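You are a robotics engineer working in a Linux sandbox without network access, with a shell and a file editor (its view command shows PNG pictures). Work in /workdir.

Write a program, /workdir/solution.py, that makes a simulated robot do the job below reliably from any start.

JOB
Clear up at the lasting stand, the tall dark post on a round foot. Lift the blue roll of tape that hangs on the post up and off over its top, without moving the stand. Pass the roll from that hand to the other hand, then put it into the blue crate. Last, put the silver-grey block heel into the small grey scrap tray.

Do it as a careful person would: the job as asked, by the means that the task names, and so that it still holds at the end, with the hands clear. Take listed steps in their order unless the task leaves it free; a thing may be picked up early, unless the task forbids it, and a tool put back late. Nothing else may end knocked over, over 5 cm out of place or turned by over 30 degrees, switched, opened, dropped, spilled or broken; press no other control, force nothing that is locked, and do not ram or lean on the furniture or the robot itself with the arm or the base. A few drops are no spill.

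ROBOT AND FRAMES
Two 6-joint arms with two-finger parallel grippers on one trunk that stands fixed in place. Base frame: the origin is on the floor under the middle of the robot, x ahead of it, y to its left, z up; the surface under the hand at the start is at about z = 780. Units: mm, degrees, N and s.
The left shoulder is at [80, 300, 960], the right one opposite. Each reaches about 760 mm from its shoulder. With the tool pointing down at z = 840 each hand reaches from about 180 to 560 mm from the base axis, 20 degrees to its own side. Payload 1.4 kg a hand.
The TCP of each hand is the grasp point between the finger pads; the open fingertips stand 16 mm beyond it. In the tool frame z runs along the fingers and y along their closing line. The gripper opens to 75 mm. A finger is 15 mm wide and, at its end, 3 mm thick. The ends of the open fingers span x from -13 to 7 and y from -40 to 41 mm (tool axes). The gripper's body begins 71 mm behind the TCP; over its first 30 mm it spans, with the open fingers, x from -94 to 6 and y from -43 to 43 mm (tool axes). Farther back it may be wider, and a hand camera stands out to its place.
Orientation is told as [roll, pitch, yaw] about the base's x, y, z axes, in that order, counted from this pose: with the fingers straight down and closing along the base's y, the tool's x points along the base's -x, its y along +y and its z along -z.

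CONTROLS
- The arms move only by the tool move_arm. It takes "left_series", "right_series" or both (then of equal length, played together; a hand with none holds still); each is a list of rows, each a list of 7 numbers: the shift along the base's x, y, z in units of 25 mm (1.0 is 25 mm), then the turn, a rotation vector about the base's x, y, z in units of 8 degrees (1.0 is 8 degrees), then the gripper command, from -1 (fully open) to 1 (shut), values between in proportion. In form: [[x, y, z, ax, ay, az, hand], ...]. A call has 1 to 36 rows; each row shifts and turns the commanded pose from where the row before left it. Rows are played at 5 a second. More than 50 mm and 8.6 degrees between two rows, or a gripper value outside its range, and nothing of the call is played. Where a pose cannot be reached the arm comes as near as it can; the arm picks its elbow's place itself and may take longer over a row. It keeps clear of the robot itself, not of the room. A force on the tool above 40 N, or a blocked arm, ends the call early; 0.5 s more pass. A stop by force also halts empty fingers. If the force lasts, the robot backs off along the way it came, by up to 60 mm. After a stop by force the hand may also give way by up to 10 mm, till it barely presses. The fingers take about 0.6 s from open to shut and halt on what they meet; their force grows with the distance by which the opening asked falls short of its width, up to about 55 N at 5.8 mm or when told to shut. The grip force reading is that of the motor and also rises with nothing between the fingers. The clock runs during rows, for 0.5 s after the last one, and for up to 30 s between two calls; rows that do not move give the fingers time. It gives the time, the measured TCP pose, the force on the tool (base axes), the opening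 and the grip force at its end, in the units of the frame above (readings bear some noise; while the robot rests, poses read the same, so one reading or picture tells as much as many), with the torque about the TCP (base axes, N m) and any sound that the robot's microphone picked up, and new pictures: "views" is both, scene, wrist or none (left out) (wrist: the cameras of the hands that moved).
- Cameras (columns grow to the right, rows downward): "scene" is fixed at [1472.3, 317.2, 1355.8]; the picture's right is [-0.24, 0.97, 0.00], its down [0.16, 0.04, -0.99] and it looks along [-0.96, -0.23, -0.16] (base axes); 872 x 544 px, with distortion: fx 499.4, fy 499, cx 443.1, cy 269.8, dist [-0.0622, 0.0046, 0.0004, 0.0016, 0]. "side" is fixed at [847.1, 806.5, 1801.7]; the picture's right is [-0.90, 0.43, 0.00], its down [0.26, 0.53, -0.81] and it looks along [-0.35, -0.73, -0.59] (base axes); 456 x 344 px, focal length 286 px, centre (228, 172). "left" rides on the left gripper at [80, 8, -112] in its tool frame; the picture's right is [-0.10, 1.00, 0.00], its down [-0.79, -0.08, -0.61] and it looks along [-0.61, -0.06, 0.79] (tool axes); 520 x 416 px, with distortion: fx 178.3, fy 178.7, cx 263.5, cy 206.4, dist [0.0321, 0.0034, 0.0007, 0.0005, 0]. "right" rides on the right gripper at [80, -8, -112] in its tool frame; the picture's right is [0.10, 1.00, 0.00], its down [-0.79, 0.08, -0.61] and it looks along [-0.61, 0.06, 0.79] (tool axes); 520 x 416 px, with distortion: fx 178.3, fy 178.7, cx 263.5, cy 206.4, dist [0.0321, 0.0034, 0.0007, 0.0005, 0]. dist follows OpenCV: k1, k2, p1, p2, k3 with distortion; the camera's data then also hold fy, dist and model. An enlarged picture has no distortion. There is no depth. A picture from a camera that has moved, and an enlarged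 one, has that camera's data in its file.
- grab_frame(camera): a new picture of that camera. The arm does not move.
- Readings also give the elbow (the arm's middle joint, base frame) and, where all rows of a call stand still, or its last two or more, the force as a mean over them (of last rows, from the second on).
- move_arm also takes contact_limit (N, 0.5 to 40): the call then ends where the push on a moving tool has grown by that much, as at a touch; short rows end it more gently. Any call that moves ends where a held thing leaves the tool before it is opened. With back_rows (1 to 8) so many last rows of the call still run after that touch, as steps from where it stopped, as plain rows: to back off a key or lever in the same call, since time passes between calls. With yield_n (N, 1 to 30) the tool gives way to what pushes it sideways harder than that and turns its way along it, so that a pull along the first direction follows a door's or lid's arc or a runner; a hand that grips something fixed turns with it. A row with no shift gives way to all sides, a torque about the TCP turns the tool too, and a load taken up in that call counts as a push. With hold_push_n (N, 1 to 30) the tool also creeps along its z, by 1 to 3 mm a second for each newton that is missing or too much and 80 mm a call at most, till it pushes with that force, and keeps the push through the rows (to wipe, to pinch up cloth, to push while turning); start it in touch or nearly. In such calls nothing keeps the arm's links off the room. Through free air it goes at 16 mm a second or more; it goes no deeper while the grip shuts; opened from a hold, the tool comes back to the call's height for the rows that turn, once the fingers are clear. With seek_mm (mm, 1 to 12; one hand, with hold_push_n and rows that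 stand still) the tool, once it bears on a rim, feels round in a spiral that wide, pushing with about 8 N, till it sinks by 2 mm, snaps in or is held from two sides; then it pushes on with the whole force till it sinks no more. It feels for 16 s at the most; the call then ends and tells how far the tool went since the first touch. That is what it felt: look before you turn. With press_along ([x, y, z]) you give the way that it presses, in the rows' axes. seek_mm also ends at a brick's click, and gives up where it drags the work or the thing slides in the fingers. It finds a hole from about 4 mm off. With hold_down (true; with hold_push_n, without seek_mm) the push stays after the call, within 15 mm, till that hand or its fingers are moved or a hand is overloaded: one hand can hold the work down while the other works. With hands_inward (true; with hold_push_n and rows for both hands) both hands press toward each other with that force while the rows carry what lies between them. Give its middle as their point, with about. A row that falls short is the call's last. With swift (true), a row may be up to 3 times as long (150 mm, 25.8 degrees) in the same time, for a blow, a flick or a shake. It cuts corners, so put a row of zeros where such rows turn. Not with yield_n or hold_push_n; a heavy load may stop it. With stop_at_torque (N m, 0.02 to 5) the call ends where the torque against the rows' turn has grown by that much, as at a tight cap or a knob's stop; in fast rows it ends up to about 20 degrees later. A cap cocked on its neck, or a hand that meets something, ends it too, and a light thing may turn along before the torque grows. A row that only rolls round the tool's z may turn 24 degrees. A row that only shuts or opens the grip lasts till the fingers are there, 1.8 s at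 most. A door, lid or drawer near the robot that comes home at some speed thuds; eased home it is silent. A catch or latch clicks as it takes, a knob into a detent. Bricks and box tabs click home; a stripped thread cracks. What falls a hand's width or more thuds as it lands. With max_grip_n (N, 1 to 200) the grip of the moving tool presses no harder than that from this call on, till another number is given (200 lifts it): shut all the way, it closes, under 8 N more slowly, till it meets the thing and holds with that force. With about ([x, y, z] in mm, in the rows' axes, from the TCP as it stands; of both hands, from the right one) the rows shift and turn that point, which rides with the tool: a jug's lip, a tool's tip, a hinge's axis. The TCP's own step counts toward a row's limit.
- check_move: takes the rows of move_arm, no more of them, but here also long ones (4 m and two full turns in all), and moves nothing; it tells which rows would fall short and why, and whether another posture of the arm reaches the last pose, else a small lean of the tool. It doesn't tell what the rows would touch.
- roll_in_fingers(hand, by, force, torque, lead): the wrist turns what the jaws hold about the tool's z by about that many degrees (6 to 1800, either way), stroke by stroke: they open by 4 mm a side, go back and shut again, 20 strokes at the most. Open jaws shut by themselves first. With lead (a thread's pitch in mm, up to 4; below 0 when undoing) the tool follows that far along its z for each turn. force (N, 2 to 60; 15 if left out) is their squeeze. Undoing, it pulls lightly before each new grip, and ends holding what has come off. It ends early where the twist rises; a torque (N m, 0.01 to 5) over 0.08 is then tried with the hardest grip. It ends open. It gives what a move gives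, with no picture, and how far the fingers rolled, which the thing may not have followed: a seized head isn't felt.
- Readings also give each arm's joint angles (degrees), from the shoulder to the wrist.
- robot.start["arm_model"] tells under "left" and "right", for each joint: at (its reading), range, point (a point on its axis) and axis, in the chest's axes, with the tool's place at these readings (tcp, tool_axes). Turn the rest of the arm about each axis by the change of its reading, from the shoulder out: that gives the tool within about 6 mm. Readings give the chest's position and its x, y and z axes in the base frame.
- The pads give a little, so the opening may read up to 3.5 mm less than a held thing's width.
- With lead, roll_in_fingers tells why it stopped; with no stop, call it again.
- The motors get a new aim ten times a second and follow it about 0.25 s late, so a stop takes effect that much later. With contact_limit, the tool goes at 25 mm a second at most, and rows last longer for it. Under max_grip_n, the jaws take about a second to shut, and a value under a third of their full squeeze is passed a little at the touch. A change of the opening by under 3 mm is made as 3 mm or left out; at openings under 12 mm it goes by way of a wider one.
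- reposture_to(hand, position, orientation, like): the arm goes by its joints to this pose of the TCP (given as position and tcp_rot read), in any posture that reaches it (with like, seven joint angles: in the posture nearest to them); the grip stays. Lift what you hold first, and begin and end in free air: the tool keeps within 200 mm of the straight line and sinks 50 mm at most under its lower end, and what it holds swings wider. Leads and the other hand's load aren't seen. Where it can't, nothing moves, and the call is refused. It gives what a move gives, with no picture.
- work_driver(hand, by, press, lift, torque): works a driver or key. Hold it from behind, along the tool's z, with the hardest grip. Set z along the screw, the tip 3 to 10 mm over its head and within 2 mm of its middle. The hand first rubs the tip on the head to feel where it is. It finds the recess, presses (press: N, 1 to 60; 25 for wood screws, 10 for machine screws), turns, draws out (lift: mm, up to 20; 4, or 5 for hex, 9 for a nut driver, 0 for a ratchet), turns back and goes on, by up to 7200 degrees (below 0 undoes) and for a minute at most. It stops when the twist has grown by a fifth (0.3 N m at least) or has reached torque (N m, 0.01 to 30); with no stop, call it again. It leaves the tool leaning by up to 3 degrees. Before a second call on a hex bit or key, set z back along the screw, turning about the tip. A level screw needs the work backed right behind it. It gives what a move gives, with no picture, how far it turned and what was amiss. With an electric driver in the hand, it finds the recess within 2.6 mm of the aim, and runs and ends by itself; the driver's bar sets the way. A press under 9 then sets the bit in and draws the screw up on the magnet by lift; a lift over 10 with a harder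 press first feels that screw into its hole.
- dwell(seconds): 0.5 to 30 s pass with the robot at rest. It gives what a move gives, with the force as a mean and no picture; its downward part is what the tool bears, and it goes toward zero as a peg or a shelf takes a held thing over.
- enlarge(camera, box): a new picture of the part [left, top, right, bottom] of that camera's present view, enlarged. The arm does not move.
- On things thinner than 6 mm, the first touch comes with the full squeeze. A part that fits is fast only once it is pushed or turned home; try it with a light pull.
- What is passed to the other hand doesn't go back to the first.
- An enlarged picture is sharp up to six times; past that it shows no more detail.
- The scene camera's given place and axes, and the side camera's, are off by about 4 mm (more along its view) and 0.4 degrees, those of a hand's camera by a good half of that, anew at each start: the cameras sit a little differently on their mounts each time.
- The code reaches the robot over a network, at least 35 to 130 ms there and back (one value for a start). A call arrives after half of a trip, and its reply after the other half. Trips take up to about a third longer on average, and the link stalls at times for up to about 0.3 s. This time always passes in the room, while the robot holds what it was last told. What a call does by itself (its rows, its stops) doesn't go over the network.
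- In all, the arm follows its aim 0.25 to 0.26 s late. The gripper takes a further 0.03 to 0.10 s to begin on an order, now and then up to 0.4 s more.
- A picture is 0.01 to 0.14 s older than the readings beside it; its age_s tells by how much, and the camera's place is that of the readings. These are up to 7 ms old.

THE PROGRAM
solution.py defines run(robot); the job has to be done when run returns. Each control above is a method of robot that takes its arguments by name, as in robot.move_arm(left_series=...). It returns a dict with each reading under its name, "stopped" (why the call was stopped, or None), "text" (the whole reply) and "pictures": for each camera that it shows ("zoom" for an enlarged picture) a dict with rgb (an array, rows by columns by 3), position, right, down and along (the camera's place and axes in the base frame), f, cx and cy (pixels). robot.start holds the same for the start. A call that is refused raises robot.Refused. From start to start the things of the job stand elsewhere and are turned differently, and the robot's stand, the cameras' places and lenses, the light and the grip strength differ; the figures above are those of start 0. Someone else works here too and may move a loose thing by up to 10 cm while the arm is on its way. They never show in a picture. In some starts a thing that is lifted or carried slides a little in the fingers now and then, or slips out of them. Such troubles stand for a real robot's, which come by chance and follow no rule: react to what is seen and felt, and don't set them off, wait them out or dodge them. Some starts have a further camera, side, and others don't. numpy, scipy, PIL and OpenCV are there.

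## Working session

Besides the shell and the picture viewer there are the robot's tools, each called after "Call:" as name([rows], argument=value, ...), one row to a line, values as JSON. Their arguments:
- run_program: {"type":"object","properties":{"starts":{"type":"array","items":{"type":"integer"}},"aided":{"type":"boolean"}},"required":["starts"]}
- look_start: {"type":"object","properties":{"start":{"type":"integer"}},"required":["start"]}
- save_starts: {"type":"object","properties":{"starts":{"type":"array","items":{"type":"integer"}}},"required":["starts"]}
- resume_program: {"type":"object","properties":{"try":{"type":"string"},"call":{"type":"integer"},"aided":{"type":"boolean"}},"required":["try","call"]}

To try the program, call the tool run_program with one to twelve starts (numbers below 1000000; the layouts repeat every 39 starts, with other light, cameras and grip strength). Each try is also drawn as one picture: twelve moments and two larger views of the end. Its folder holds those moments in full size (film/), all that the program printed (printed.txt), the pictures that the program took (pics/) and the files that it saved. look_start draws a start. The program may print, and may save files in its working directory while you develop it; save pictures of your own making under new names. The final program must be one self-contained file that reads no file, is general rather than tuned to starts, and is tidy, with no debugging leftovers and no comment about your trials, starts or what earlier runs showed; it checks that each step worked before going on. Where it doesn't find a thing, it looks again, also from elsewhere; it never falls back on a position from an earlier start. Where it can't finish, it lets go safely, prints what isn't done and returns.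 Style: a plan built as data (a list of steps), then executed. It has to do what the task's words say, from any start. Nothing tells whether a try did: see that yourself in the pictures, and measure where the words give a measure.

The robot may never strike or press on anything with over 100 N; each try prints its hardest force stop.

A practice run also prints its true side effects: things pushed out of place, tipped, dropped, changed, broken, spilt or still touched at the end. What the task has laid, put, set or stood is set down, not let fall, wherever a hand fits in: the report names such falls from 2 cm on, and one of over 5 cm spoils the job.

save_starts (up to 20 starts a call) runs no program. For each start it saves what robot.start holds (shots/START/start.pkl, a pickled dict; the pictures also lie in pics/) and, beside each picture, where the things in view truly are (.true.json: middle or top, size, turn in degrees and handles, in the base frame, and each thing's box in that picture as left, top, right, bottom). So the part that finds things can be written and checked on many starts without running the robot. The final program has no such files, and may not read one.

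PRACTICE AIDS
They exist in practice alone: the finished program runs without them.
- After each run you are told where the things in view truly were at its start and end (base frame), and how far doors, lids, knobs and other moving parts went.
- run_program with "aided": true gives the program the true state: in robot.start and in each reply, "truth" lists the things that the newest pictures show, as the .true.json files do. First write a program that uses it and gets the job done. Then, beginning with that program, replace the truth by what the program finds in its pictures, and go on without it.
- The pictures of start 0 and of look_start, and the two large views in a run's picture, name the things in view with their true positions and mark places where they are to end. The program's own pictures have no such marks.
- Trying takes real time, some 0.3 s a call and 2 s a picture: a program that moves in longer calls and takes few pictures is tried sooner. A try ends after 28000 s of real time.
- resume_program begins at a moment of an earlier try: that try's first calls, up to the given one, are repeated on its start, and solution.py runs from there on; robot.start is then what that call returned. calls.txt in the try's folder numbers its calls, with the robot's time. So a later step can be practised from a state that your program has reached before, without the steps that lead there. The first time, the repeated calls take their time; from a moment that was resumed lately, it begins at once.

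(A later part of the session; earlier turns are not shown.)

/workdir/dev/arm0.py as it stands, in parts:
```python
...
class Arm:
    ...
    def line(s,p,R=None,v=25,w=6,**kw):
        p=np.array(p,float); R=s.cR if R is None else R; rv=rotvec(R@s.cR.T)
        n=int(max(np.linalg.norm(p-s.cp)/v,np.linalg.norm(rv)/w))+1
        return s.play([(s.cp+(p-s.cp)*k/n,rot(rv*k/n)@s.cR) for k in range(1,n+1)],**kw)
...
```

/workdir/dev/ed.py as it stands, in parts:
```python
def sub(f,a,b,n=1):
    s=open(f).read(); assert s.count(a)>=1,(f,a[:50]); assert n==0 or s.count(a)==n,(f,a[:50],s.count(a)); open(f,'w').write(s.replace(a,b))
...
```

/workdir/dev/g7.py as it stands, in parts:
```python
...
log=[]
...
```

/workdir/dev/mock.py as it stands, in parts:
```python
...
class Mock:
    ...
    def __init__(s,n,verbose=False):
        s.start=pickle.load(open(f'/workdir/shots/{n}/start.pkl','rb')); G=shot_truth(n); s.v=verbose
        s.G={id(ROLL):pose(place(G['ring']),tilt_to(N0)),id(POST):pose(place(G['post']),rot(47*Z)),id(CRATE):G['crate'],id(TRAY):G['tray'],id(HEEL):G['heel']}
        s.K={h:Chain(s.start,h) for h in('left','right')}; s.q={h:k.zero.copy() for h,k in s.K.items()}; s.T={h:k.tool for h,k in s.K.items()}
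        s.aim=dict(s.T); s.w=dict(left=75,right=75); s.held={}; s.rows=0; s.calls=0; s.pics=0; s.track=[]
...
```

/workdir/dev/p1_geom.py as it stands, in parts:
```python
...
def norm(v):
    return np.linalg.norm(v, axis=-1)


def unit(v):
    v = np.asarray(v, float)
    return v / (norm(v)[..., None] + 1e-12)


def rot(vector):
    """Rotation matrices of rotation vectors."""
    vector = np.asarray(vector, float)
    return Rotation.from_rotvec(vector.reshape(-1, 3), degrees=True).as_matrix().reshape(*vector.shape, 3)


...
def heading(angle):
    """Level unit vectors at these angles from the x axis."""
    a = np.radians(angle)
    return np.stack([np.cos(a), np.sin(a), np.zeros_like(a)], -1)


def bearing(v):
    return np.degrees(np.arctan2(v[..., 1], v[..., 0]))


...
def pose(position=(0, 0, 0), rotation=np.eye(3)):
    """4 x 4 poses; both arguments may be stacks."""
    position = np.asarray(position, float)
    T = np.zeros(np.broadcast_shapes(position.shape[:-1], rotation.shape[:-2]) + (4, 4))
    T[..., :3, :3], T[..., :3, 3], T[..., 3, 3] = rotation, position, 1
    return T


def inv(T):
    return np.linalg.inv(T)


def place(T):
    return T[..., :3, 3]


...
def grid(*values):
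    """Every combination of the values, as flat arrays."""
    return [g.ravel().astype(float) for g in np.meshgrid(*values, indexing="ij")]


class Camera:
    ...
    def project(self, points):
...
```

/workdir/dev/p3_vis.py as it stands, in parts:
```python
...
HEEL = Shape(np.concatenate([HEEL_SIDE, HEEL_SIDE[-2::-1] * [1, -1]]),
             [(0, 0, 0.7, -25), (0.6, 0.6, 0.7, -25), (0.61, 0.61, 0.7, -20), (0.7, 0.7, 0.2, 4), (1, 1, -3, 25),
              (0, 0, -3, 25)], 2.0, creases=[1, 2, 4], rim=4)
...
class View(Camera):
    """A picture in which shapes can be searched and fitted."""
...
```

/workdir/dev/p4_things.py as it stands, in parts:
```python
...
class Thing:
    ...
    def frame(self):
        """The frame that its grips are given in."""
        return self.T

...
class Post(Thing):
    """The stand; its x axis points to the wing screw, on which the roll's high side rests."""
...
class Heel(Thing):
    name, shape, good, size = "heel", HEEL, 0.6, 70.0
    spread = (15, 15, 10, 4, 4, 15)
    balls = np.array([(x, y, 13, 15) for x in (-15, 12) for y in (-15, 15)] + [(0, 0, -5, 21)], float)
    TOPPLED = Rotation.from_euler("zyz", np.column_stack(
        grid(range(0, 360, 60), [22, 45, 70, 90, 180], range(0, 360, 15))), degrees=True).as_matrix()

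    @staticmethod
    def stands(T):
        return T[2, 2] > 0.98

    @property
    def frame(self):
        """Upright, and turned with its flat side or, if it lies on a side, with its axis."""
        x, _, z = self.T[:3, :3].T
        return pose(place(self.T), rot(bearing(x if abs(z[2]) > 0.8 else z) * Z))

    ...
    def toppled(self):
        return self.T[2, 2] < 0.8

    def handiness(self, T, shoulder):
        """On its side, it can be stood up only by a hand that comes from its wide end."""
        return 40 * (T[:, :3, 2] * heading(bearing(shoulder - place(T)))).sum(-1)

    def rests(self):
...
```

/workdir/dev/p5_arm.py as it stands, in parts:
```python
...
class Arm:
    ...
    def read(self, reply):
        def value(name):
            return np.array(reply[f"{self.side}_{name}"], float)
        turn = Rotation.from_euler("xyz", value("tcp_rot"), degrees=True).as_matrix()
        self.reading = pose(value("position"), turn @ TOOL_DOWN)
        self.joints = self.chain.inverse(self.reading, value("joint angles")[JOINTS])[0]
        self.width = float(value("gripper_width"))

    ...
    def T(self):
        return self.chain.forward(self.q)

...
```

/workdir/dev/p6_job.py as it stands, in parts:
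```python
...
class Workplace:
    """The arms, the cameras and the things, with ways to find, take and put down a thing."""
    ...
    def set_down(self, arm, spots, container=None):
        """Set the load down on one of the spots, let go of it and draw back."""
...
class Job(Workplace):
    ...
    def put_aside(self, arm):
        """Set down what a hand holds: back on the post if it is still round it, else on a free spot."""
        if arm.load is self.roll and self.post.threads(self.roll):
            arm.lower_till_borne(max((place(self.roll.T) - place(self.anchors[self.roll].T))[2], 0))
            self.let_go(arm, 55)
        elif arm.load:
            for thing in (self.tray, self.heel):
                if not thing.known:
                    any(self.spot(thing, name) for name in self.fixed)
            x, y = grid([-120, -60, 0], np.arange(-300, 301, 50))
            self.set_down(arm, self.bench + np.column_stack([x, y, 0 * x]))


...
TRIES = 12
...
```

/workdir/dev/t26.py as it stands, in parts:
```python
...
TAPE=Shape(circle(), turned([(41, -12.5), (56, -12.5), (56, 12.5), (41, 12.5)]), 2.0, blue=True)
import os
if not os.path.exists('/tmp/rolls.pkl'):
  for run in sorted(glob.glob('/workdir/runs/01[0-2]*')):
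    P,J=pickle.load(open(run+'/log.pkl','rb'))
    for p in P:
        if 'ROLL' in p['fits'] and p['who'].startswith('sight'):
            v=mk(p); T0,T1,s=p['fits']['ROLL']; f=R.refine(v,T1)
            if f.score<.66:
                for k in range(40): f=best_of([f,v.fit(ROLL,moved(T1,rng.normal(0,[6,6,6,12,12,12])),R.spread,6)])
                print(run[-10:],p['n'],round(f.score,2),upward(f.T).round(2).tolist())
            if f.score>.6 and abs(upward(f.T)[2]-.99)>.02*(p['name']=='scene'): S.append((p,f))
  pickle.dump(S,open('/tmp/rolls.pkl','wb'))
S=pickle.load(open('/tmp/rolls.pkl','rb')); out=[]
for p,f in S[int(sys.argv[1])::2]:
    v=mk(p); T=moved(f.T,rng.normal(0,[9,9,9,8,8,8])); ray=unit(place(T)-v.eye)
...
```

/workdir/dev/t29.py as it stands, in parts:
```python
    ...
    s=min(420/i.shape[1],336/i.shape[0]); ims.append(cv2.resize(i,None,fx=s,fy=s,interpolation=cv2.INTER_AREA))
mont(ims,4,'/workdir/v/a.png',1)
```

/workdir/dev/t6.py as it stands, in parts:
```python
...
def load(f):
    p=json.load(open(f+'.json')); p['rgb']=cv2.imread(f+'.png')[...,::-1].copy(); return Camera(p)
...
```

```bash
cd /workdir/dev; cat g7.py; cat hooks.py; cat p5_arm.py
```

```text
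exec(open('g1.py').read().split("if __name__")[0])
import time
log=[]
def grasp(s,arm,th,grips,i,q,**k):
    T=th.frame@grips.poses[i]; arm.joints=arm.chain.inverse(T,q)[0]; arm.load,arm.hold,arm.widths,arm.width=th,inv(arm.T)@th.T,grips.widths,50.
    m,_=arm.rate(T[None,None],hand_balls(75),s.obstacles(arm,th)); log.append('g%d/p%d'%(m[0],np.degrees(np.arcsin(-T[2,0]))))
def go(arm,q):
    arm.joints=q
    if arm.load: arm.load.T=arm.T@arm.hold
Job.grasp=grasp; Job.check_hold=lambda s,a:None; Job.check_place=lambda s,c,a:np.zeros(3); Job.find=lambda s,t,a:go(a,FOLDED); Job.spot=lambda *a:True
Job.travel=lambda s,a,q,m=0:go(a,q); Arm.slide=lambda a,T,pace=0:go(a,a.chain.inverse(T,a.q)[0]); Arm.lower_till_borne=lambda a,d:a.slide(shifted(a.T,-d*Z))
def let_go(s,arm,*a):
    h=s.heel; arm.load=None
    if h.T[2,2]>.9: h.T=pose(place(h.T),h.rests()[0])
    log.append('put(%s %d)'%('up' if h.T[2,2]>.9 else 'side',(bearing(h.T[:3,2])-bearing(arm.chain.base-place(h.T))+180)%360-180 if h.T[2,2]<.9 else 0))
Job.let_go=let_go
rng=np.random.default_rng(int(sys.argv[1]))
for n in range(int(sys.argv[2])):
    ax,ay,tr=[(511,-445,(387,-126,-88)),(611,-395,(588,-71,-164)),(561,-245,(501,64,-145)),(511,-345,(561,-28,-106)),(561,-395,(542,-106,-105))][n%5]
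    j=world(ax,ay,tr); j.giver=arm=j.arms['right']; j.bench=on_bench((place(j.post.T)+place(j.crate.T))/2); log.clear(); t=time.process_time()
    yaw=rng.uniform(0,360); kind=rng.integers(4); R0=rot(yaw*Z)@[rot(81.5*Y),rot(76*Y)@rot(90*Z),rot(73*Y)@rot(180*Z),rot(180*Y)][kind]
    while True:
        p=np.array([ax-18,ay+130,0])+rng.normal(0,55,3)*[1,1,0]; r=norm(p[:2]-[ax,ay])
        if r>60 and norm(p[:2]-tr[:2])>110: break
    inside=len(sys.argv)>3
    if inside: p=np.array([*tr[:2],0.]); r=999
    p[2]=780+4*inside+11*(r<165)-(HEEL.grid@R0[2]).min(); j.heel.T=pose(p,R0); res='FAIL'
    for k in range(TRIES):
        try: j.put_into('giver','heel','tray'); res='ok' if j.heel.T[2,2]>.9 else 'SIDE'; break
        except Trouble as e: log.append('!')
    print(res,ax,ay,(p[:2]-[ax,ay]).round(),'k%d rel%4d'%(kind,(yaw-bearing(arm.chain.base-p)+180)%360-180),' '.join(log)[:130],'%.0fs'%(time.process_time()-t),flush=True)


# ================= dev hooks
import pickle, traceback, time, sys
np.set_printoptions(precision=1,suppress=True,linewidth=200)
_F=open('log.txt','w'); _L=[]; _N=[0]; _J=[]
def log(*a): print(*a,file=_F,flush=True)
def _caller(k=2):
    f=sys._getframe(k); n=[]
    while f and len(n)<3:
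        if f.f_code.co_name not in('w','<genexpr>','<lambda>','<listcomp>'): n.append(f.f_code.co_name)
        f=f.f_back
    return '<'.join(n)
class _R:
    def __init__(s,r): s._r=r; s.start=r.start; s.Refused=r.Refused; s.n=0; s.last=r.start; s.truth={t['name']:t for t in r.start.get('truth',[])}
    def __getattr__(s,k):
        def f(**kw):
            r=getattr(s._r,k)(**kw); s.n+=1
            if 'time_s' in r: s.last=r
            for t in r.get('truth',[]): s.truth[t['name']]=t
            if r.get('stopped'): log('   STOPPED',r['stopped'])
            for key in r:
                if 'sound' in key or 'heard' in key or 'hand ' in key: log('   ',key,r[key])
            return r
        return f
_read=Arm.read
def w(s,r): _read(s,r); s.force=np.array(r[s.side+'_ft_force'])
Arm.read=w
_send=Arm.send
def w(s,poses,rest=2,**o):
    try: return _send(s,poses,rest,**o)
    finally:
        qa=s.chain.inverse(s.aim,s.joints)[0]; _J.append((s.side,qa,s.joints,s.force,_caller()))
        log('#%d t%.0f'%(s.robot.n,s.robot.last['time_s']),s.side[0],_caller(),len(poses),place(s.T),'lag',gap(s.reading,s.aim),'F',s.force,'w',s.width)
Arm.send=w
_learn=Arm.learn
def w(s,*a):
    r=_learn(s,*a); log('  offset',s.side,s.offset); return r
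Arm.learn=w
_view=Workplace.view
def w(s,name,*a):
    v=_view(s,name,*a); v.name=name; v.n=s.robot.n; v.fits=[]; v.who=_caller(); v.truth=dict(s.robot.truth); _flush(); _L.append(v); return v
Workplace.view=w
_fit=View.fit
def w(v,shape,T,*a):
    f=_fit(v,shape,T,*a)
    if hasattr(v,'fits'): v.fits.append((shape,T,f))
    return f
View.fit=w
_names={id(v):k for k,v in list(globals().items()) if isinstance(v,Shape)}
_P=[]
def _flush():
    while _L:
        v=_L.pop(); img=v.rgb[...,::-1].copy(); tag=''; rec={}
        for sh in {id(f[0]):f[0] for f in v.fits if f[0] is not TAPE}.values():
            _,T,f=max([f for f in v.fits if f[0] is sh],key=lambda f:f[2].score); nm=_names[id(sh)]; tag+='_'+nm; rec[nm]=([g for g in v.fits if g[0] is sh][0][1],f.T,f.score)
            P,_,_,d,_=v.match(sh,f.T,1)
            for u,k in zip(v.project(P),d): cv2.circle(img,(int(u[0]*16),int(u[1]*16)),14,(0,255,255) if k<1.6 else (0,0,255),-1,cv2.LINE_AA,4)
            log('  see#%d'%v.n,v.name,v.who,nm,'%.2f'%f.score,place(f.T),'n',f.T[:3,2].round(2).tolist(),'d',gap([g for g in v.fits if g[0] is sh][0][1],f.T))
            cv2.putText(img,'%d %s %s %.2f'%(v.n,v.name,nm,f.score),(4,16*len(rec)),0,.5,(0,255,0),1)
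        cv2.imwrite('o%03d%s.jpg'%(v.n,tag),img)
        _P.append(dict(n=v.n,name=v.name,who=v.who,rgb=v.rgb,T=v.T,K=v.K,dist=v.dist,f=v.f,fits=rec,truth=v.truth))
_send2=Arm.send
def w(s,*a,**k): _flush(); return _send2(s,*a,**k)
Arm.send=w
_init=Trouble.__init__
def w(s,m): _flush(); log('TROUBLE',m); _init(s,m)
Trouble.__init__=w
_run=run
def run(robot):
    t=time.process_time()
    try: _run(_R(robot))
    except Exception: print(traceback.format_exc()[-700:]); log(traceback.format_exc())
    _flush(); log('cpu',time.process_time()-t); pickle.dump((_P,_J),open('log.pkl','wb'))
# ---- sabotage
_done=set()
def _once(k):
    if k in _done: return False
    _done.add(k); return True
def _drop(arm,step=None):
    if step is not None: arm.slide(moved(arm.T,step))
    th=arm.load; arm.load=None; log('SABOTAGE drop',th.name); arm.set_opening(OPEN); arm.send([],rest=5)
    arm.send(glide(arm.aim,backed(arm.aim,0 if step is None else 45))); arm.load=th; arm.set_opening(0)
def _seed(job): return np.random.default_rng(int(abs(job.robot.start['pictures']['scene']['position'][0])*10))
if MODE=='topple':
    _sd=Workplace.set_down
    def w(s,arm,*a):
        if arm.load is s.heel and _once('h'):
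            ax=unit(np.cross(arm.T[:3,1],Z)); arm.slide(moved(arm.T,[-10,0,5,*(rotvec(rot(ax*_seed(s).choice([-40,40]))))])); _drop(arm,[0,0,-22,0,0,0])
        return _sd(s,arm,*a)
    Workplace.set_down=w
if MODE=='rolldrop':
    _sp=Job.slide_on_post; _co=Job.check_hold; _n=[0]
    def w(s,*a):
        _sp(s,*a); _n[0]+=1
        if _n[0]==s.when: _drop(s.giver)
    Job.slide_on_post=w
    def w(s,arm):
        who=sys._getframe(1).f_code.co_name
        if not hasattr(s,'when'): s.when=_seed(s).choice([2,4,6,7]); s.kind=WHERE or _seed(s).choice(['give','take','crate']); log('SABOTAGE plan',s.when,s.kind)
        if arm.load is s.roll:
            if who=='offer_and_take' and s.kind=='give' and _once('r'): _drop(arm)
            if who=='set_down' and s.kind=='take' and _once('r'): _drop(arm)
            if who=='set_down' and s.kind=='crate' and not _once('c') and _once('r'): _drop(arm)
        return _co(s,arm)
    Job.check_hold=w
if MODE=='nofixed':
    _i=Workplace.__init__
    def w(s,r): _i(s,r); s.fixed=[]
    Workplace.__init__=w
if MODE=='skew':
    _g=Heel.grips; _sd=Workplace.set_down; _pu=Workplace.pick_up
    def w(s,arm,th,*a):
        if th is s.heel and not hasattr(s,'sk'):
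            r=_seed(s); s.sk=r.choice([30,40]); s.neg=r.choice([0,1]); s.cr=r.choice([0,1]); log('SABOTAGE skew',s.sk,'negative pitch',s.neg,'cramped',s.cr)
            g=_g(th)[2]; sk=np.abs((bearing(g.poses[:,:3,1])+45)%90-45); up=g.poses[:,2,0]
            keep=(np.abs(sk-s.sk)<2)&((up>0.1) if s.neg else (up<=0.1))
            th.grips=lambda:[g._replace(poses=g.poses[keep])]
            try: return _pu(s,arm,th,*a)
            finally: del th.grips
        return _pu(s,arm,th,*a)
    Workplace.pick_up=w
    def w(s,arm,spots,c=None):
        if arm.load is s.heel and c and s.cr and _once('c'): raise Cramped('forced')
        return _sd(s,arm,spots,c)
    Workplace.set_down=w
# ---------------------------------------------------------------- moving an arm

ROW_UNITS = np.array([25.0, 25.0, 25.0, 8.0, 8.0, 8.0])
MAX_ROWS = 36
FOLDED = np.array([0.0, -25.0, 120.0, 50.0, 90.0, 0.0])  # high and close to the shoulder
HANGING = np.array([0.0, 27.0, 93.0, 60.0, 90.0, 0.0])  # the fingers point down at the bench
JOINT_DOUBT = 4.0  # how far off a joint's reading may be
TOOL_DOUBT = np.array([2.5, 2.5, 2.5, 3.5, 3.5, 3.5])  # together they turn a hanging tool, but hardly shift it

Anchor = namedtuple("Anchor", "T doubt")  # a pose and how far off it may be, per axis


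class Trouble(Exception):
    """Something didn't go as meant; the step has to be begun anew."""


class Cramped(Trouble):
    """The hand has no room for what it is to do."""


class Arm:
    """One arm. Its joints read a little wrong; it learns by how much from what its camera sees."""

    def __init__(self, robot, side):
        self.robot, self.side = robot, side
        self.chain = Chain(robot.start, side)
        self.offset, self.sightings = np.zeros(6), []
        self.read(robot.start)
        self.aim, self.opening = self.reading, OPEN
        self.load = self.hold = self.widths = None  # the thing in the fingers, its pose there, its widths
        self.mount = inv(self.reading) @ Camera(robot.start["pictures"][side]).T

    def read(self, reply):
        def value(name):
            return np.array(reply[f"{self.side}_{name}"], float)
        turn = Rotation.from_euler("xyz", value("tcp_rot"), degrees=True).as_matrix()
        self.reading = pose(value("position"), turn @ TOOL_DOWN)
        self.joints = self.chain.inverse(self.reading, value("joint angles")[JOINTS])[0]
        self.width = float(value("gripper_width"))

    @property
    def q(self):
        return self.joints + self.offset

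    @property
    def T(self):
        return self.chain.forward(self.q)

    @property
    def lag(self):
        """How far the command leads the tool."""
        return gap(self.reading, self.aim)

    def learn(self, anchor, fit):
        """Take in that the camera saw a thing whose true pose is roughly known. Returns its pose as now reckoned."""
        blur = np.linalg.inv(fit.info + 1e-3 * np.eye(6)) + np.diag([2.0] * 3 + [0.6] * 3) ** 2
        in_tool = inv(self.T) @ fit.T
        self.sightings.append((anchor, self.joints, in_tool, np.linalg.inv(np.linalg.cholesky(blur))))
        anchors = {id(sighting[0]): sighting[0] for sighting in self.sightings}

        def misfit(x):
            errors = dict(zip(anchors, x[6:].reshape(-1, 6)))
            parts = [x[:6] / JOINT_DOUBT, gap(*self.chain.forward(np.array([HANGING, HANGING + x[:6]]))) / TOOL_DOUBT]
            parts += [errors[key] / anchors[key].doubt for key in anchors]
            for known, joints, seen, weight in self.sightings:
                T, there = self.chain.forward(joints + x[:6]) @ seen, moved(known.T, errors[id(known)])
                lean = np.cross(there[:3, 2], T[:3, 2]) * np.sign(there[:3, 2] @ T[:3, 2])
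                parts.append(weight @ np.concatenate([place(T) - place(there), np.degrees(lean)]))
            return np.concatenate(parts)
        self.offset = least_squares(misfit, np.zeros(6 + 6 * len(anchors)), loss="soft_l1", f_scale=2).x[:6]
        return self.T @ in_tool

    def cover(self, opening=None, load=None, hold=None):
        """Balls in the tool frame that cover the hand and its load, as it is or as given."""
        if opening is None:
            opening, load, hold = self.width, self.load, self.hold
        carried = [np.column_stack([apply(hold, load.balls[:, :3]), load.balls[:, 3]])] if load else []
        return np.concatenate([hand_balls(opening), *carried])

    def room(self, q, cover, obstacles):
        """The gap between each ball of the arm and each obstacle."""
        centres, radii = self.chain.balls(q, cover)
        return np.stack([distance(centres) - radii for distance in obstacles], -1).reshape(*q.shape[:-1], -1)

    def rate(self, poses, cover, obstacles, enough=40.0):
        """Marks for rows of poses: the least gap in mm, less where joints near their limits. Also the joints."""
        marks, joints = np.full(len(poses), float(enough)), np.zeros(poses.shape[:2] + (6,))
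        alive = np.arange(len(poses))
        for k in range(poses.shape[1]):
            q, slack = self.chain.inverse(poses[alive, k], joints[alive, k - 1] if k else None)
            reached = slack >= 4
            marks[alive[~reached]] = -np.inf
            alive, q, slack = alive[reached], q[reached], slack[reached]
            if not len(alive):
                break
            joints[alive, k] = q
            marks[alive] = np.min([marks[alive], slack, self.room(q, cover, obstacles).min(-1)], 0)
        return marks, joints

    def send(self, poses, rest=2):
        """Command poses in the frame of the readings, then rest for some rows."""
        poses = [self.aim, *poses]
        poses = np.array(poses + poses[-1:] * rest)
        for first in range(0, len(poses) - 1, MAX_ROWS):
            part = poses[first:first + MAX_ROWS + 1]
            rows = [[*map(float, step), 1 - 2 * self.opening / OPEN] for step in gap(part[:-1], part[1:]) / ROW_UNITS]
            reply = self.robot.move_arm(**{f"{self.side}_series": rows})
            why = reply["stopped"] or next((key for key in reply if "out of reach" in key), None)
            self.read(self.robot.dwell(seconds=1.0) if why else reply)
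            self.aim = self.reading if why else part[-1]
            self.feel_load()
            if why:
                raise Trouble(f"the {self.side} arm stopped: {why}")

    def feel_load(self):
        """Carry the load's pose along, and notice if the fingers have lost it."""
        thing = self.load
        if thing:
            thing.T = self.T @ self.hold
            if self.width < self.widths[0]:
                self.load, thing.astray = None, True
                raise Trouble(f"the {thing.name} has left the {self.side} hand")

    def set_opening(self, opening):
        self.opening = opening
        self.send([], rest=5)

    def relax(self):
        self.send(glide(self.aim, self.reading))

    def slide(self, target, pace=10.0):
        """Go straight to a pose; the command leads the tool by as much as it does now."""
        if norm(self.lag[:3]) > 35:
            self.relax()
            raise Trouble(f"the {self.side} arm is held back")
        q, slack = self.chain.inverse(glide(self.T, target, pace, pace / 3), self.q)
        if np.isinf(slack).any():
            raise Trouble(f"the {self.side} arm can't reach")
        self.send(moved(self.chain.forward(q - self.offset), self.lag))

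    def settle(self, target, within):
        """Make up for the joints' friction till the tool is so many mm from a pose, but don't push on what it meets."""
        for _ in range(3):
            if norm(self.lag[:3]) > 14:
                return self.relax()
            miss = gap(self.T, target)
            if norm(miss * [1, 1, 1, 1.5, 1.5, 1.5]) > within:
                self.slide(moved(self.T, 0.8 * miss))

    def lower_till_borne(self, expected):
        """Go on down in short steps till the load rests on something, about `expected` mm below."""
        top, stalls = place(self.T)[2], 0
        while stalls < 2 and top - place(self.T)[2] < expected + 25:
            before = place(self.T)[2]
            self.send([shifted(self.aim, -4 * Z)], rest=1)
            stalls = stalls + 1 if before - place(self.T)[2] < 1.5 else 0
            if top - place(self.T)[2] < expected - 12 and self.lag[2] > -22:
                stalls = 0
        self.send([shifted(self.aim, 7 * Z)], rest=1)

    def travel(self, goal, obstacles, rng, margin=40.0):
        """Go to these joints along a curve that keeps clear of the obstacles."""
        start, cover = self.q, self.cover()
        least = np.minimum(self.room(np.array([start, goal]), cover, obstacles).min(0) - 4, margin / 2)

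        def curve(handles, count):
            t = np.linspace(0, 1, count)[:, None]
            first, second = handles[..., None, 0, :], handles[..., None, 1, :]
            return (1 - t) ** 3 * start + 3 * t * (1 - t) * ((1 - t) * first + t * second) + t ** 3 * goal

        def cost(handles):
            q = curve(handles, 28)
            room = self.room(q, cover, obstacles)
            tight = np.maximum(margin - room, 0).max(-1) ** 2 / 10 + 300 * np.maximum(least + 1 - room, 0).max(-1)
            return tight.mean(-1) + norm(np.diff(q, axis=-2) * [2, 2, 2, 1, 1, 0.3]).sum(-1) / 5

        straight = start + np.outer([1 / 3, 2 / 3], goal - start)
        for scatter in (20, 40, 60):
            elite, spread = straight[None], np.full((2, 6), scatter)
            for _ in range(8):
                trials = np.concatenate([elite, rng.normal(elite.mean(0), spread, (40, 2, 6))])
                trials = np.clip(trials, self.chain.low + 4, self.chain.high - 4)
                elite = trials[np.argsort(cost(trials))[:6]]
                spread = 0.4 * spread + 0.7 * elite.std(0)
            q = curve(elite[0], 200)
            if (self.room(q, cover, obstacles) >= least).all():
                poses = self.chain.forward(q - self.offset)
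                run = np.cumsum(norm(gap(poses[:-1], poses[1:]) / [22, 22, 22, 5, 5, 5]))
                count = int(run[-1]) + 5
                speeds = np.minimum(np.minimum(np.arange(1, count + 1) / 3, np.arange(count, 0, -1) / 5), 1)
                rows = np.searchsorted(run, run[-1] * np.cumsum(speeds) / speeds.sum() - 1e-9)
                return self.send(poses[rows + 1], rest=2)
        raise Trouble(f"the {self.side} arm finds no free way")
```

```bash
cd /workdir/dev; export OMP_NUM_THREADS=1; cat g1.py | head -40; time python3 g7.py 1 20
```

```text
import pickle,sys,numpy as np
src=''.join(open('/workdir/dev/'+f).read() for f in 'p1_geom.py p2_kin.py p3_vis.py p4_things.py p5_arm.py p6_job.py'.split()); exec(src)
np.set_printoptions(precision=0,suppress=True,linewidth=200)
class R: start=pickle.load(open('/workdir/shots/27/start.pkl','rb'))
def world(ax,ay,tray=None):
    j=Job(R); j.post.T=pose([ax,ay,1280],rot(50*Z)); j.crate.T=pose([ax+79,ay+595,950]); j.tray.T=pose([*(tray[:2] if tray else (ax-20,ay+320)),820],rot((tray[2] if tray else 0)*Z)); j.roll.T=pose([ax+79,ay+595,796])
    for a in j.arms.values(): a.joints=FOLDED.copy()
    return j
if __name__=='__main__':
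    j=world(511,-445,(387,-126,-88)); arm=j.arms['right']; j.heel.T=pose([543,-373,816],rot(-32*Z))
    g=j.heel.grips()[0]; tools=j.heel.frame@g.poses; obs=j.obstacles(arm,j.heel)
    marks,joints=arm.rate(np.stack([backed(tools,80),tools,shifted(tools,50*Z)],1),hand_balls(75),obs)
    print(marks.reshape(12,-1))
    for k in np.argsort(-marks)[:5]:
        r=arm.room(joints[k],hand_balls(75),obs); i=np.unravel_index(r.argmin(),r.shape); print(k,marks[k].round(1),'stage',i[0],'ball,obs',divmod(i[1],len(obs)),r.min().round(1),arm.chain.slack(joints[k]),joints[k,1])
ok 511 -445 [  7. 100.] k3 rel   9 g10/p39 put(side -95) g21/p29 put(side -37) g13/p39 put(side 2) g14/p47 put(up 0) g16/p39 put(up 0) 10s
SIDE 611 -395 [ -2. 132.] k3 rel  14 g19/p47 put(side 75) g9/p29 put(side 5) g9/p55 put(side 5) g9/p55 put(side 5) g9/p55 put(side 5) g14/p29 put(side 4) 16s
ok 561 -245 [-45. 163.] k1 rel -86 g4/p29 put(side 17) g11/p39 put(up 0) g11/p47 put(up 0) 7s
ok 511 -345 [-61. 116.] k3 rel -45 g19/p47 put(side 92) g13/p29 put(side 20) g20/p47 put(up 0) g16/p47 put(up 0) 7s
SIDE 561 -395 [-28. 107.] k1 rel -80 g12/p39 put(side -21) g8/p39 put(side -21) g8/p39 put(side -21) g8/p39 put(side -21) g8/p39 put(side -21) 10s
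ok 511 -445 [-25. 246.] k1 rel 155 g13/p-9 put(up 0) g19/p29 put(up 0) 5s
ok 611 -395 [ 18. 166.] k1 rel  92 g6/p39 put(side 17) g13/p47 put(up 0) g12/p47 put(up 0) 5s
ok 561 -245 [ -9. 136.] k2 rel -35 g17/p47 put(up 0) g8/p47 put(up 0) 4s
ok 511 -345 [-70. 125.] k3 rel  21 g19/p47 put(side 91) g13/p29 put(side 19) g20/p47 put(up 0) g16/p47 put(up 0) 7s
SIDE 561 -395 [-46. 163.] k1 rel  82 g4/p29 put(side -1) g8/p39 put(side -1) g8/p39 put(side -1) g8/p39 put(side -1) g8/p39 put(side -1) 15s
SIDE 511 -445 [ 22. 102.] k3 rel 108 g10/p29 put(side -178) g15/p-34 put(side 164) g15/p-34 put(side 164) g15/p-34 put(side 164) g15/p-34 put(side 164) g16/p39 put(sid 20s
ok 611 -395 [ 32. 129.] k0 rel 124 g15/p47 put(side 25) g15/p47 put(up 0) g15/p47 put(up 0) 6s
SIDE 561 -245 [-3. 76.] k3 rel -96 g15/p-34 put(side -99) g10/p39 put(side -49) g12/p47 put(side 0) g5/p47 put(side 0) g5/p47 put(side 0) g5/p47 put(side 9) 17s
ok 511 -345 [-44. 143.] k0 rel -92 g14/p39 put(up 0) g21/p39 put(up 0) 3s
SIDE 561 -395 [ 49. 114.] k3 rel 164 g18/p39 put(side 178) g8/p39 put(side 179) g8/p39 put(side 179) g8/p39 put(side 179) g8/p39 put(side 179) 10s
ok 511 -445 [ -4. 179.] k0 rel  27 g4/p47 put(up 0) g17/p29 put(up 0) 3s
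ok 611 -395 [-43. 173.] k1 rel 108 g6/p39 put(side 25) g16/p47 put(up 0) g13/p47 put(up 0) 5s
SIDE 561 -245 [-84. 179.] k3 rel-133 g10/p-9 put(side -116) g2/p47 put(side -44) g14/p55 put(side -6) g10/p55 put(side -6) g10/p55 put(side -6) g9/p47 put(side -6) 17s
ok 511 -345 [  7. 156.] k0 rel-134 g13/p29 put(side -75) g14/p39 put(up 0) g21/p39 put(up 0) 5s
SIDE 561 -395 [-23. 116.] k1 rel -39 g18/p47 put(side -20) g8/p29 put(side -10) g8/p29 put(side -10) g8/p29 put(side -10) g8/p29 put(side -10) 11s
real	3m4.062s
user	3m1.282s
sys	0m2.532s
```

View /workdir/start0/pics/000_side.png

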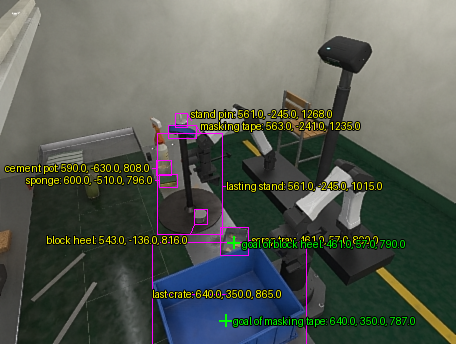

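```bash
cd /workdir/dev; export OMP_NUM_THREADS=1; cat > h1.py <<'E'
exec(open('g1.py').read().split("if __name__")[0])
out=[]
for n in (0,27):
    st=pickle.load(open(f'/workdir/shots/{n}/start.pkl','rb'))
    for name in ('scene','side'):
        if name not in st['pictures']: continue
        v=View(st['pictures'][name])
        ys,xs=np.meshgrid(np.arange(900,-900,-3),np.arange(1100,50,-3))
        P=np.stack([xs,ys,0*xs+780],-1).reshape(-1,3).astype(float)
        u=v.project(P).reshape(*xs.shape,2).astype(np.float32)
        im=cv2.remap(st['pictures'][name]['rgb'][...,::-1].copy(),u[...,0],u[...,1],cv2.INTER_LINEAR)
        for x in range(100,1100,100):
            r=int((1100-x)/3); cv2.line(im,(0,r),(30,r),(0,255,255)); cv2.putText(im,str(x),(32,r+4),0,.4,(0,255,255))
        out.append(im)
while len(out)<4: out.append(out[0]*0)
cv2.imwrite('/workdir/v/a.png',np.vstack([np.hstack(out[:2]),np.hstack(out[2:4])]))
E
python3 h1.py
```

```text
(no output)
```

View /workdir/v/a.png

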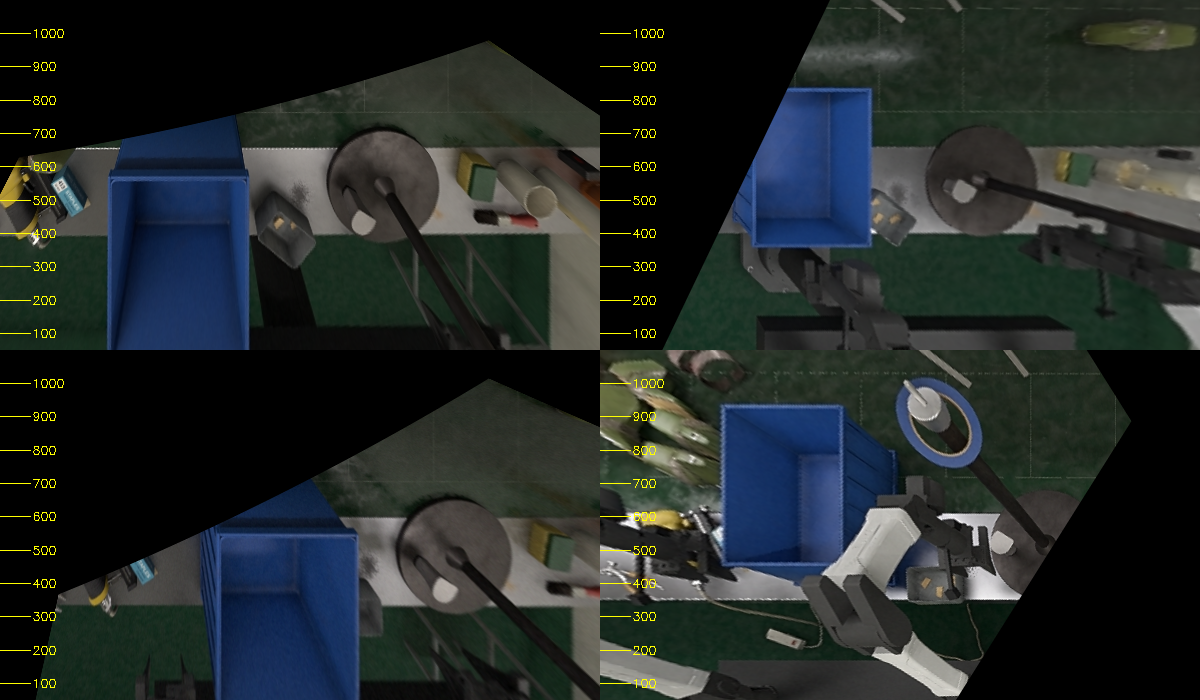

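```bash
cd /workdir/dev; export OMP_NUM_THREADS=1; python3 - <<'E'
s=open('g7.py').read()
s=s.replace("rng=np.random.default_rng(int(sys.argv[1]))","""import os
if os.environ.get('V'):
    _rp=Workplace.rate_places
    def rp(s,arm,th,hold,rest,spots,step=10):
        r=_rp(s,arm,th,hold,rest,spots,step)
        if step==10: k=r[1].argmax(); print('    rest z %.2f best %.1f at'%(rest[2,2],r[1].max()),place(r[0][k]@hold))
        return r
    Workplace.rate_places=rp
    _rg=Workplace.rate_grips
    def rg(s,arm,th,g,c):
        r=_rg(s,arm,th,g,c); T=th.frame@g.poses[r[0].argmax()]; print('  grips',len(g.poses),'best %.1f'%r[0].max(),'heel',place(th.T),'fingers in heel',(inv(th.T)@T)[:3,2]*100,'x',(inv(th.T)@T)[:3,0]*100); return r
    Workplace.rate_grips=rg
ONLY=[int(k) for k in os.environ.get('ONLY','').split()]
rng=np.random.default_rng(int(sys.argv[1]))""")
s=s.replace("    for k in range(TRIES):","    if ONLY and n not in ONLY: continue\n    for k in range(TRIES):").replace("print(res,ax","print(n,res,ax")
open('g7.py','w').write(s)
E
V=1 ONLY="4 1" python3 g7.py 1 5 | head -90
```

```text
  grips 60 best 19.8 heel [ 609. -263.  816.] fingers in heel [ 73. -13.  67.] x [-66.  12.  74.]
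    rest z -0.17 best 2.7 at [ 530. -198.  809.]
    rest z -0.04 best -6.5 at [ 530. -198.  806.]
    rest z -0.31 best 14.9 at [ 530. -198.  812.]
  grips 60 best 1.0 heel [ 530. -198.  812.] fingers in heel [88. -2. 47.] x [ 47.  -1. -88.]
  grips 220 best 1.0 heel [ 530. -198.  812.] fingers in heel [100.   5.  -3.] x [ -4.  20. -98.]
  grips 396 best 1.0 heel [ 530. -198.  812.] fingers in heel [ 95.  17. -26.] x [-30.  29. -91.]
    rest z 1.00 best -117.3 at [650. 102. 805.]
    rest z 0.99 best -118.6 at [530. 153. 807.]
    rest z 0.99 best -121.1 at [530. 152. 807.]
    rest z 0.96 best -121.1 at [530. 202. 809.]
    rest z 0.96 best -123.8 at [650.  52. 809.]
    rest z -0.31 best 21.7 at [ 530. -198.  812.]
  grips 60 best 1.0 heel [ 530. -198.  812.] fingers in heel [ 94. -20.  27.] x [14. 97. 22.]
  grips 220 best 9.7 heel [ 530. -198.  812.] fingers in heel [ 79.  -2. -62.] x [62. -2. 79.]
    rest z 1.00 best -32.2 at [ 530. -348.  805.]
    rest z 0.99 best -50.1 at [ 530. -148.  807.]
    rest z 0.99 best -9.1 at [ 530. -248.  807.]
    rest z 0.96 best -67.6 at [ 590. -198.  809.]
    rest z 0.96 best 0.6 at [ 530. -198.  809.]
    rest z -0.31 best 14.5 at [ 530. -198.  812.]
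  grips 60 best 1.0 heel [ 530. -198.  812.] fingers in heel [ 94. -20.  27.] x [14. 97. 22.]
  grips 220 best 9.7 heel [ 530. -198.  812.] fingers in heel [ 79.  -2. -62.] x [62. -2. 79.]
    rest z 1.00 best -32.2 at [ 530. -348.  805.]
    rest z 0.99 best -50.1 at [ 530. -148.  807.]
    rest z 0.99 best -9.1 at [ 530. -248.  807.]
    rest z 0.96 best -67.6 at [ 590. -198.  809.]
    rest z 0.96 best 0.6 at [ 530. -198.  809.]
    rest z -0.31 best 14.5 at [ 530. -198.  812.]
  grips 60 best 1.0 heel [ 530. -198.  812.] fingers in heel [ 94. -20.  27.] x [14. 97. 22.]
  grips 220 best 9.7 heel [ 530. -198.  812.] fingers in heel [ 79.  -2. -62.] x [62. -2. 79.]
    rest z 1.00 best -32.2 at [ 530. -348.  805.]
    rest z 0.99 best -50.1 at [ 530. -148.  807.]
    rest z 0.99 best -9.1 at [ 530. -248.  807.]
    rest z 0.96 best -67.6 at [ 590. -198.  809.]
    rest z 0.96 best 0.6 at [ 530. -198.  809.]
    rest z -0.31 best 14.5 at [ 530. -198.  812.]
  grips 60 best 1.0 heel [ 530. -198.  812.] fingers in heel [ 84. -51.  18.] x [45. 84. 30.]
  grips 220 best 1.0 heel [ 530. -198.  812.] fingers in heel [ 87. -48.   7.] x [39. 78. 49.]
  grips 396 best 1.0 heel [ 530. -198.  812.] fingers in heel [ 91. -41.  -4.] x [32. 66. 68.]
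    rest z 1.00 best -85.2 at [573. -71. 809.]
    rest z 0.99 best -inf at [600. -63. 811.]
    rest z 0.99 best -63.9 at [573. -71. 811.]
    rest z 0.96 best -inf at [600. -63. 813.]
    rest z 0.96 best -41.7 at [576. -79. 813.]
    rest z -0.31 best 10.2 at [575. -75. 816.]
1 SIDE 611 -395 [ -2. 132.] k3 rel  14 g19/p47 put(side 75) g9/p29 put(side 5) g9/p55 put(side 5) g9/p55 put(side 5) g9/p55 put(side 5) g14/p29 put(side 4) 16s
  grips 60 best 16.2 heel [ 533. -288.  815.] fingers in heel [  0. -59. -81.] x [  0. -81.  59.]
    rest z 1.00 best 2.4 at [ 480. -198.  805.]
    rest z 0.99 best -14.7 at [ 600. -298.  807.]
    rest z 0.99 best 1.9 at [ 480. -198.  807.]
    rest z 0.96 best -32.1 at [480.   2. 809.]
    rest z 0.96 best 1.5 at [ 600. -198.  809.]
    rest z 0.24 best 10.6 at [540. -98. 804.]
  grips 60 best 8.4 heel [540. -98. 804.] fingers in heel [-11. -59. -80.] x [ 13. -81.  58.]
    rest z 1.00 best 2.4 at [ 480. -198.  805.]
    rest z 0.99 best -14.7 at [ 600. -298.  807.]
    rest z 0.99 best 1.9 at [ 480. -198.  807.]
    rest z 0.96 best -32.1 at [480.   2. 809.]
    rest z 0.96 best 1.5 at [ 600. -198.  809.]
    rest z 0.24 best 10.6 at [540. -98. 804.]
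  grips 60 best 8.4 heel [540. -98. 804.] fingers in heel [-11. -59. -80.] x [ 13. -81.  58.]
    rest z 1.00 best 2.4 at [ 480. -198.  805.]
    rest z 0.99 best -14.7 at [ 600. -298.  807.]
    rest z 0.99 best 1.9 at [ 480. -198.  807.]
    rest z 0.96 best -32.1 at [480.   3. 809.]
    rest z 0.96 best 1.5 at [ 600. -198.  809.]
    rest z 0.24 best 10.6 at [540. -98. 804.]
  grips 60 best 8.4 heel [540. -98. 804.] fingers in heel [-11. -59. -80.] x [ 13. -81.  58.]
    rest z 1.00 best 2.4 at [ 480. -198.  805.]
    rest z 0.99 best -14.7 at [ 600. -298.  807.]
    rest z 0.99 best 1.9 at [ 480. -198.  807.]
    rest z 0.96 best -32.1 at [480.   2. 809.]
    rest z 0.96 best 1.5 at [ 600. -198.  809.]
    rest z 0.24 best 10.6 at [540. -98. 804.]
  grips 60 best 8.4 heel [540. -98. 804.] fingers in heel [-11. -59. -80.] x [ 13. -81.  58.]
    rest z 1.00 best 2.4 at [ 480. -198.  805.]
    rest z 0.99 best -14.7 at [ 600. -298.  807.]
    rest z 0.99 best 1.9 at [ 480. -198.  807.]
    rest z 0.96 best -32.2 at [480.   2. 809.]
    rest z 0.96 best 1.5 at [ 600. -198.  809.]
    rest z 0.24 best 10.6 at [540. -98. 804.]
4 SIDE 561 -395 [-28. 107.] k1 rel -80 g12/p39 put(side -21) g8/p39 put(side -21) g8/p39 put(side -21) g8/p39 put(side -21) g8/p39 put(side -21) 10s
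```

```bash
cd /workdir/dev; export OMP_NUM_THREADS=1; cat ed.py; cat > e7.py <<'E'
from ed import *
sub('p4_things.py','''        """On its side, it can be stood up only by a hand that comes from its wide end."""
        return 40 * (T[:, :3, 2] * heading(bearing(shoulder - place(T)))).sum(-1)
''','''        """Upright is best; on its side, it can be stood up only by a hand that comes from its wide end."""
        facing = (T[:, :3, 2] * heading(bearing(shoulder - place(T)))).sum(-1)
        return np.where(T[:, 2, 2] < self.TOPPLING, 40 * (facing - 2), 0)
''')
sub('p4_things.py','return self.T[2, 2] < 0.8','return self.T[2, 2] < self.TOPPLING')
sub('p4_things.py','''    TOPPLED = Rotation''','''    TOPPLING = 0.8  # the cosine of a lean from which it doesn't come back by itself
    TOPPLED = Rotation''')
sub('p6_job.py','''            self.set_down(arm, self.bench + np.column_stack([x, y, 0 * x]))
''','''            spots = self.bench + np.column_stack([x, y, 0 * x])
            on_foot = norm((spots - place(self.post.T))[:, :2]) < Post.FOOT_RADIUS - 35
            self.set_down(arm, spots + np.outer(on_foot, (Post.FOOT_HEIGHT + 8) * Z))
''')
E
python3 e7.py
python3 - <<'E'
s=open('g7.py').read()
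s=s.replace("    log.append('put(","""    elif h.T[2,2]>-.8:
        z=h.T[:3,2]; w=heading(bearing(z))*.98+.2*Z; a=np.cross(z,w); h.T=pose(place(h.T),rot(unit(a)*np.degrees(np.arcsin(min(1,norm(a)))))@h.T[:3,:3])
    h.T[2,3]=780+11*(norm((place(h.T)-place(s.post.T))[:2])<165)-(HEEL.grid@h.T[2,:3]).min()
    log.append('put(""")
open('g7.py','w').write(s)
E
time python3 g7.py 1 20
```

```text
def sub(f,a,b,n=1):
    s=open(f).read(); assert s.count(a)>=1,(f,a[:50]); assert n==0 or s.count(a)==n,(f,a[:50],s.count(a)); open(f,'w').write(s.replace(a,b))
def between(f,a,b,new):
    s=open(f).read(); i=s.index(a); j=s.index(b,i); open(f,'w').write(s[:i]+new+s[j:])
0 ok 511 -445 [  7. 100.] k3 rel   9 g10/p39 put(side -95) g14/p29 put(side -37) g14/p29 put(up 0) g19/p47 put(up 0) 8s
1 ok 611 -395 [ -2. 132.] k3 rel  14 g19/p47 put(side 87) g12/p-34 put(up 0) g11/p47 put(up 0) 4s
2 ok 561 -245 [-45. 163.] k1 rel -86 g4/p29 put(up 0) g18/p39 put(up 0) 4s
3 ok 511 -345 [-61. 116.] k3 rel -45 g19/p47 put(side 92) g12/p-19 put(up 0) g18/p47 put(up 0) 4s
4 ok 561 -395 [-28. 107.] k1 rel -80 g12/p39 put(up 0) g17/p29 put(up 0) 4s
5 ok 511 -445 [-25. 246.] k1 rel 155 g13/p-9 put(up 0) g17/p29 put(up 0) 4s
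6 ok 611 -395 [ 18. 166.] k1 rel  92 g6/p39 put(side 17) g14/p47 put(up 0) g12/p47 put(up 0) 5s
7 ok 561 -245 [ -9. 136.] k2 rel -35 g17/p47 put(up 0) g8/p47 put(up 0) 3s
8 ok 511 -345 [-70. 125.] k3 rel  21 g19/p47 put(side 91) g12/p-19 put(up 0) g18/p39 put(up 0) 4s
9 ok 561 -395 [-46. 163.] k1 rel  82 g4/p29 put(up 0) g15/p29 put(up 0) 4s
10 SIDE 511 -445 [ 22. 102.] k3 rel 108 g10/p29 put(side -178) g15/p-34 put(side 164) g15/p-34 put(side 164) g15/p-34 put(side 164) g15/p-34 put(side 164) g16/p39 put(sid 19s
11 ok 611 -395 [ 32. 129.] k0 rel 124 g15/p47 put(side 25) g16/p47 put(up 0) g13/p47 put(up 0) 5s
12 ok 561 -245 [-3. 76.] k3 rel -96 g15/p-34 put(side -99) g5/p39 put(side -49) g5/p47 put(up 0) g18/p39 put(up 0) 6s
13 ok 511 -345 [-44. 143.] k0 rel -92 g14/p39 put(up 0) g18/p39 put(up 0) 3s
14 SIDE 561 -395 [ 49. 114.] k3 rel 164 g18/p39 put(side 178) g8/p39 put(side 179) g8/p39 put(side 179) g8/p39 put(side 179) g8/p39 put(side 179) 10s
15 ok 511 -445 [ -4. 179.] k0 rel  27 g4/p47 put(up 0) g18/p39 put(up 0) 4s
16 ok 611 -395 [-43. 173.] k1 rel 108 g6/p39 put(side 25) g17/p47 put(up 0) g13/p47 put(up 0) 5s
17 ok 561 -245 [-84. 179.] k3 rel-133 g10/p-9 put(side -116) g4/p39 put(side -44) g8/p47 put(up 0) g18/p39 put(up 0) 7s
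18 ok 511 -345 [  7. 156.] k0 rel-134 g13/p29 put(side -75) g15/p39 put(up 0) g14/p47 put(up 0) 5s
19 ok 561 -395 [-23. 116.] k1 rel -39 g18/p47 put(up 0) g17/p29 put(up 0) 4s
real	1m52.292s
user	1m51.012s
sys	0m1.248s
```

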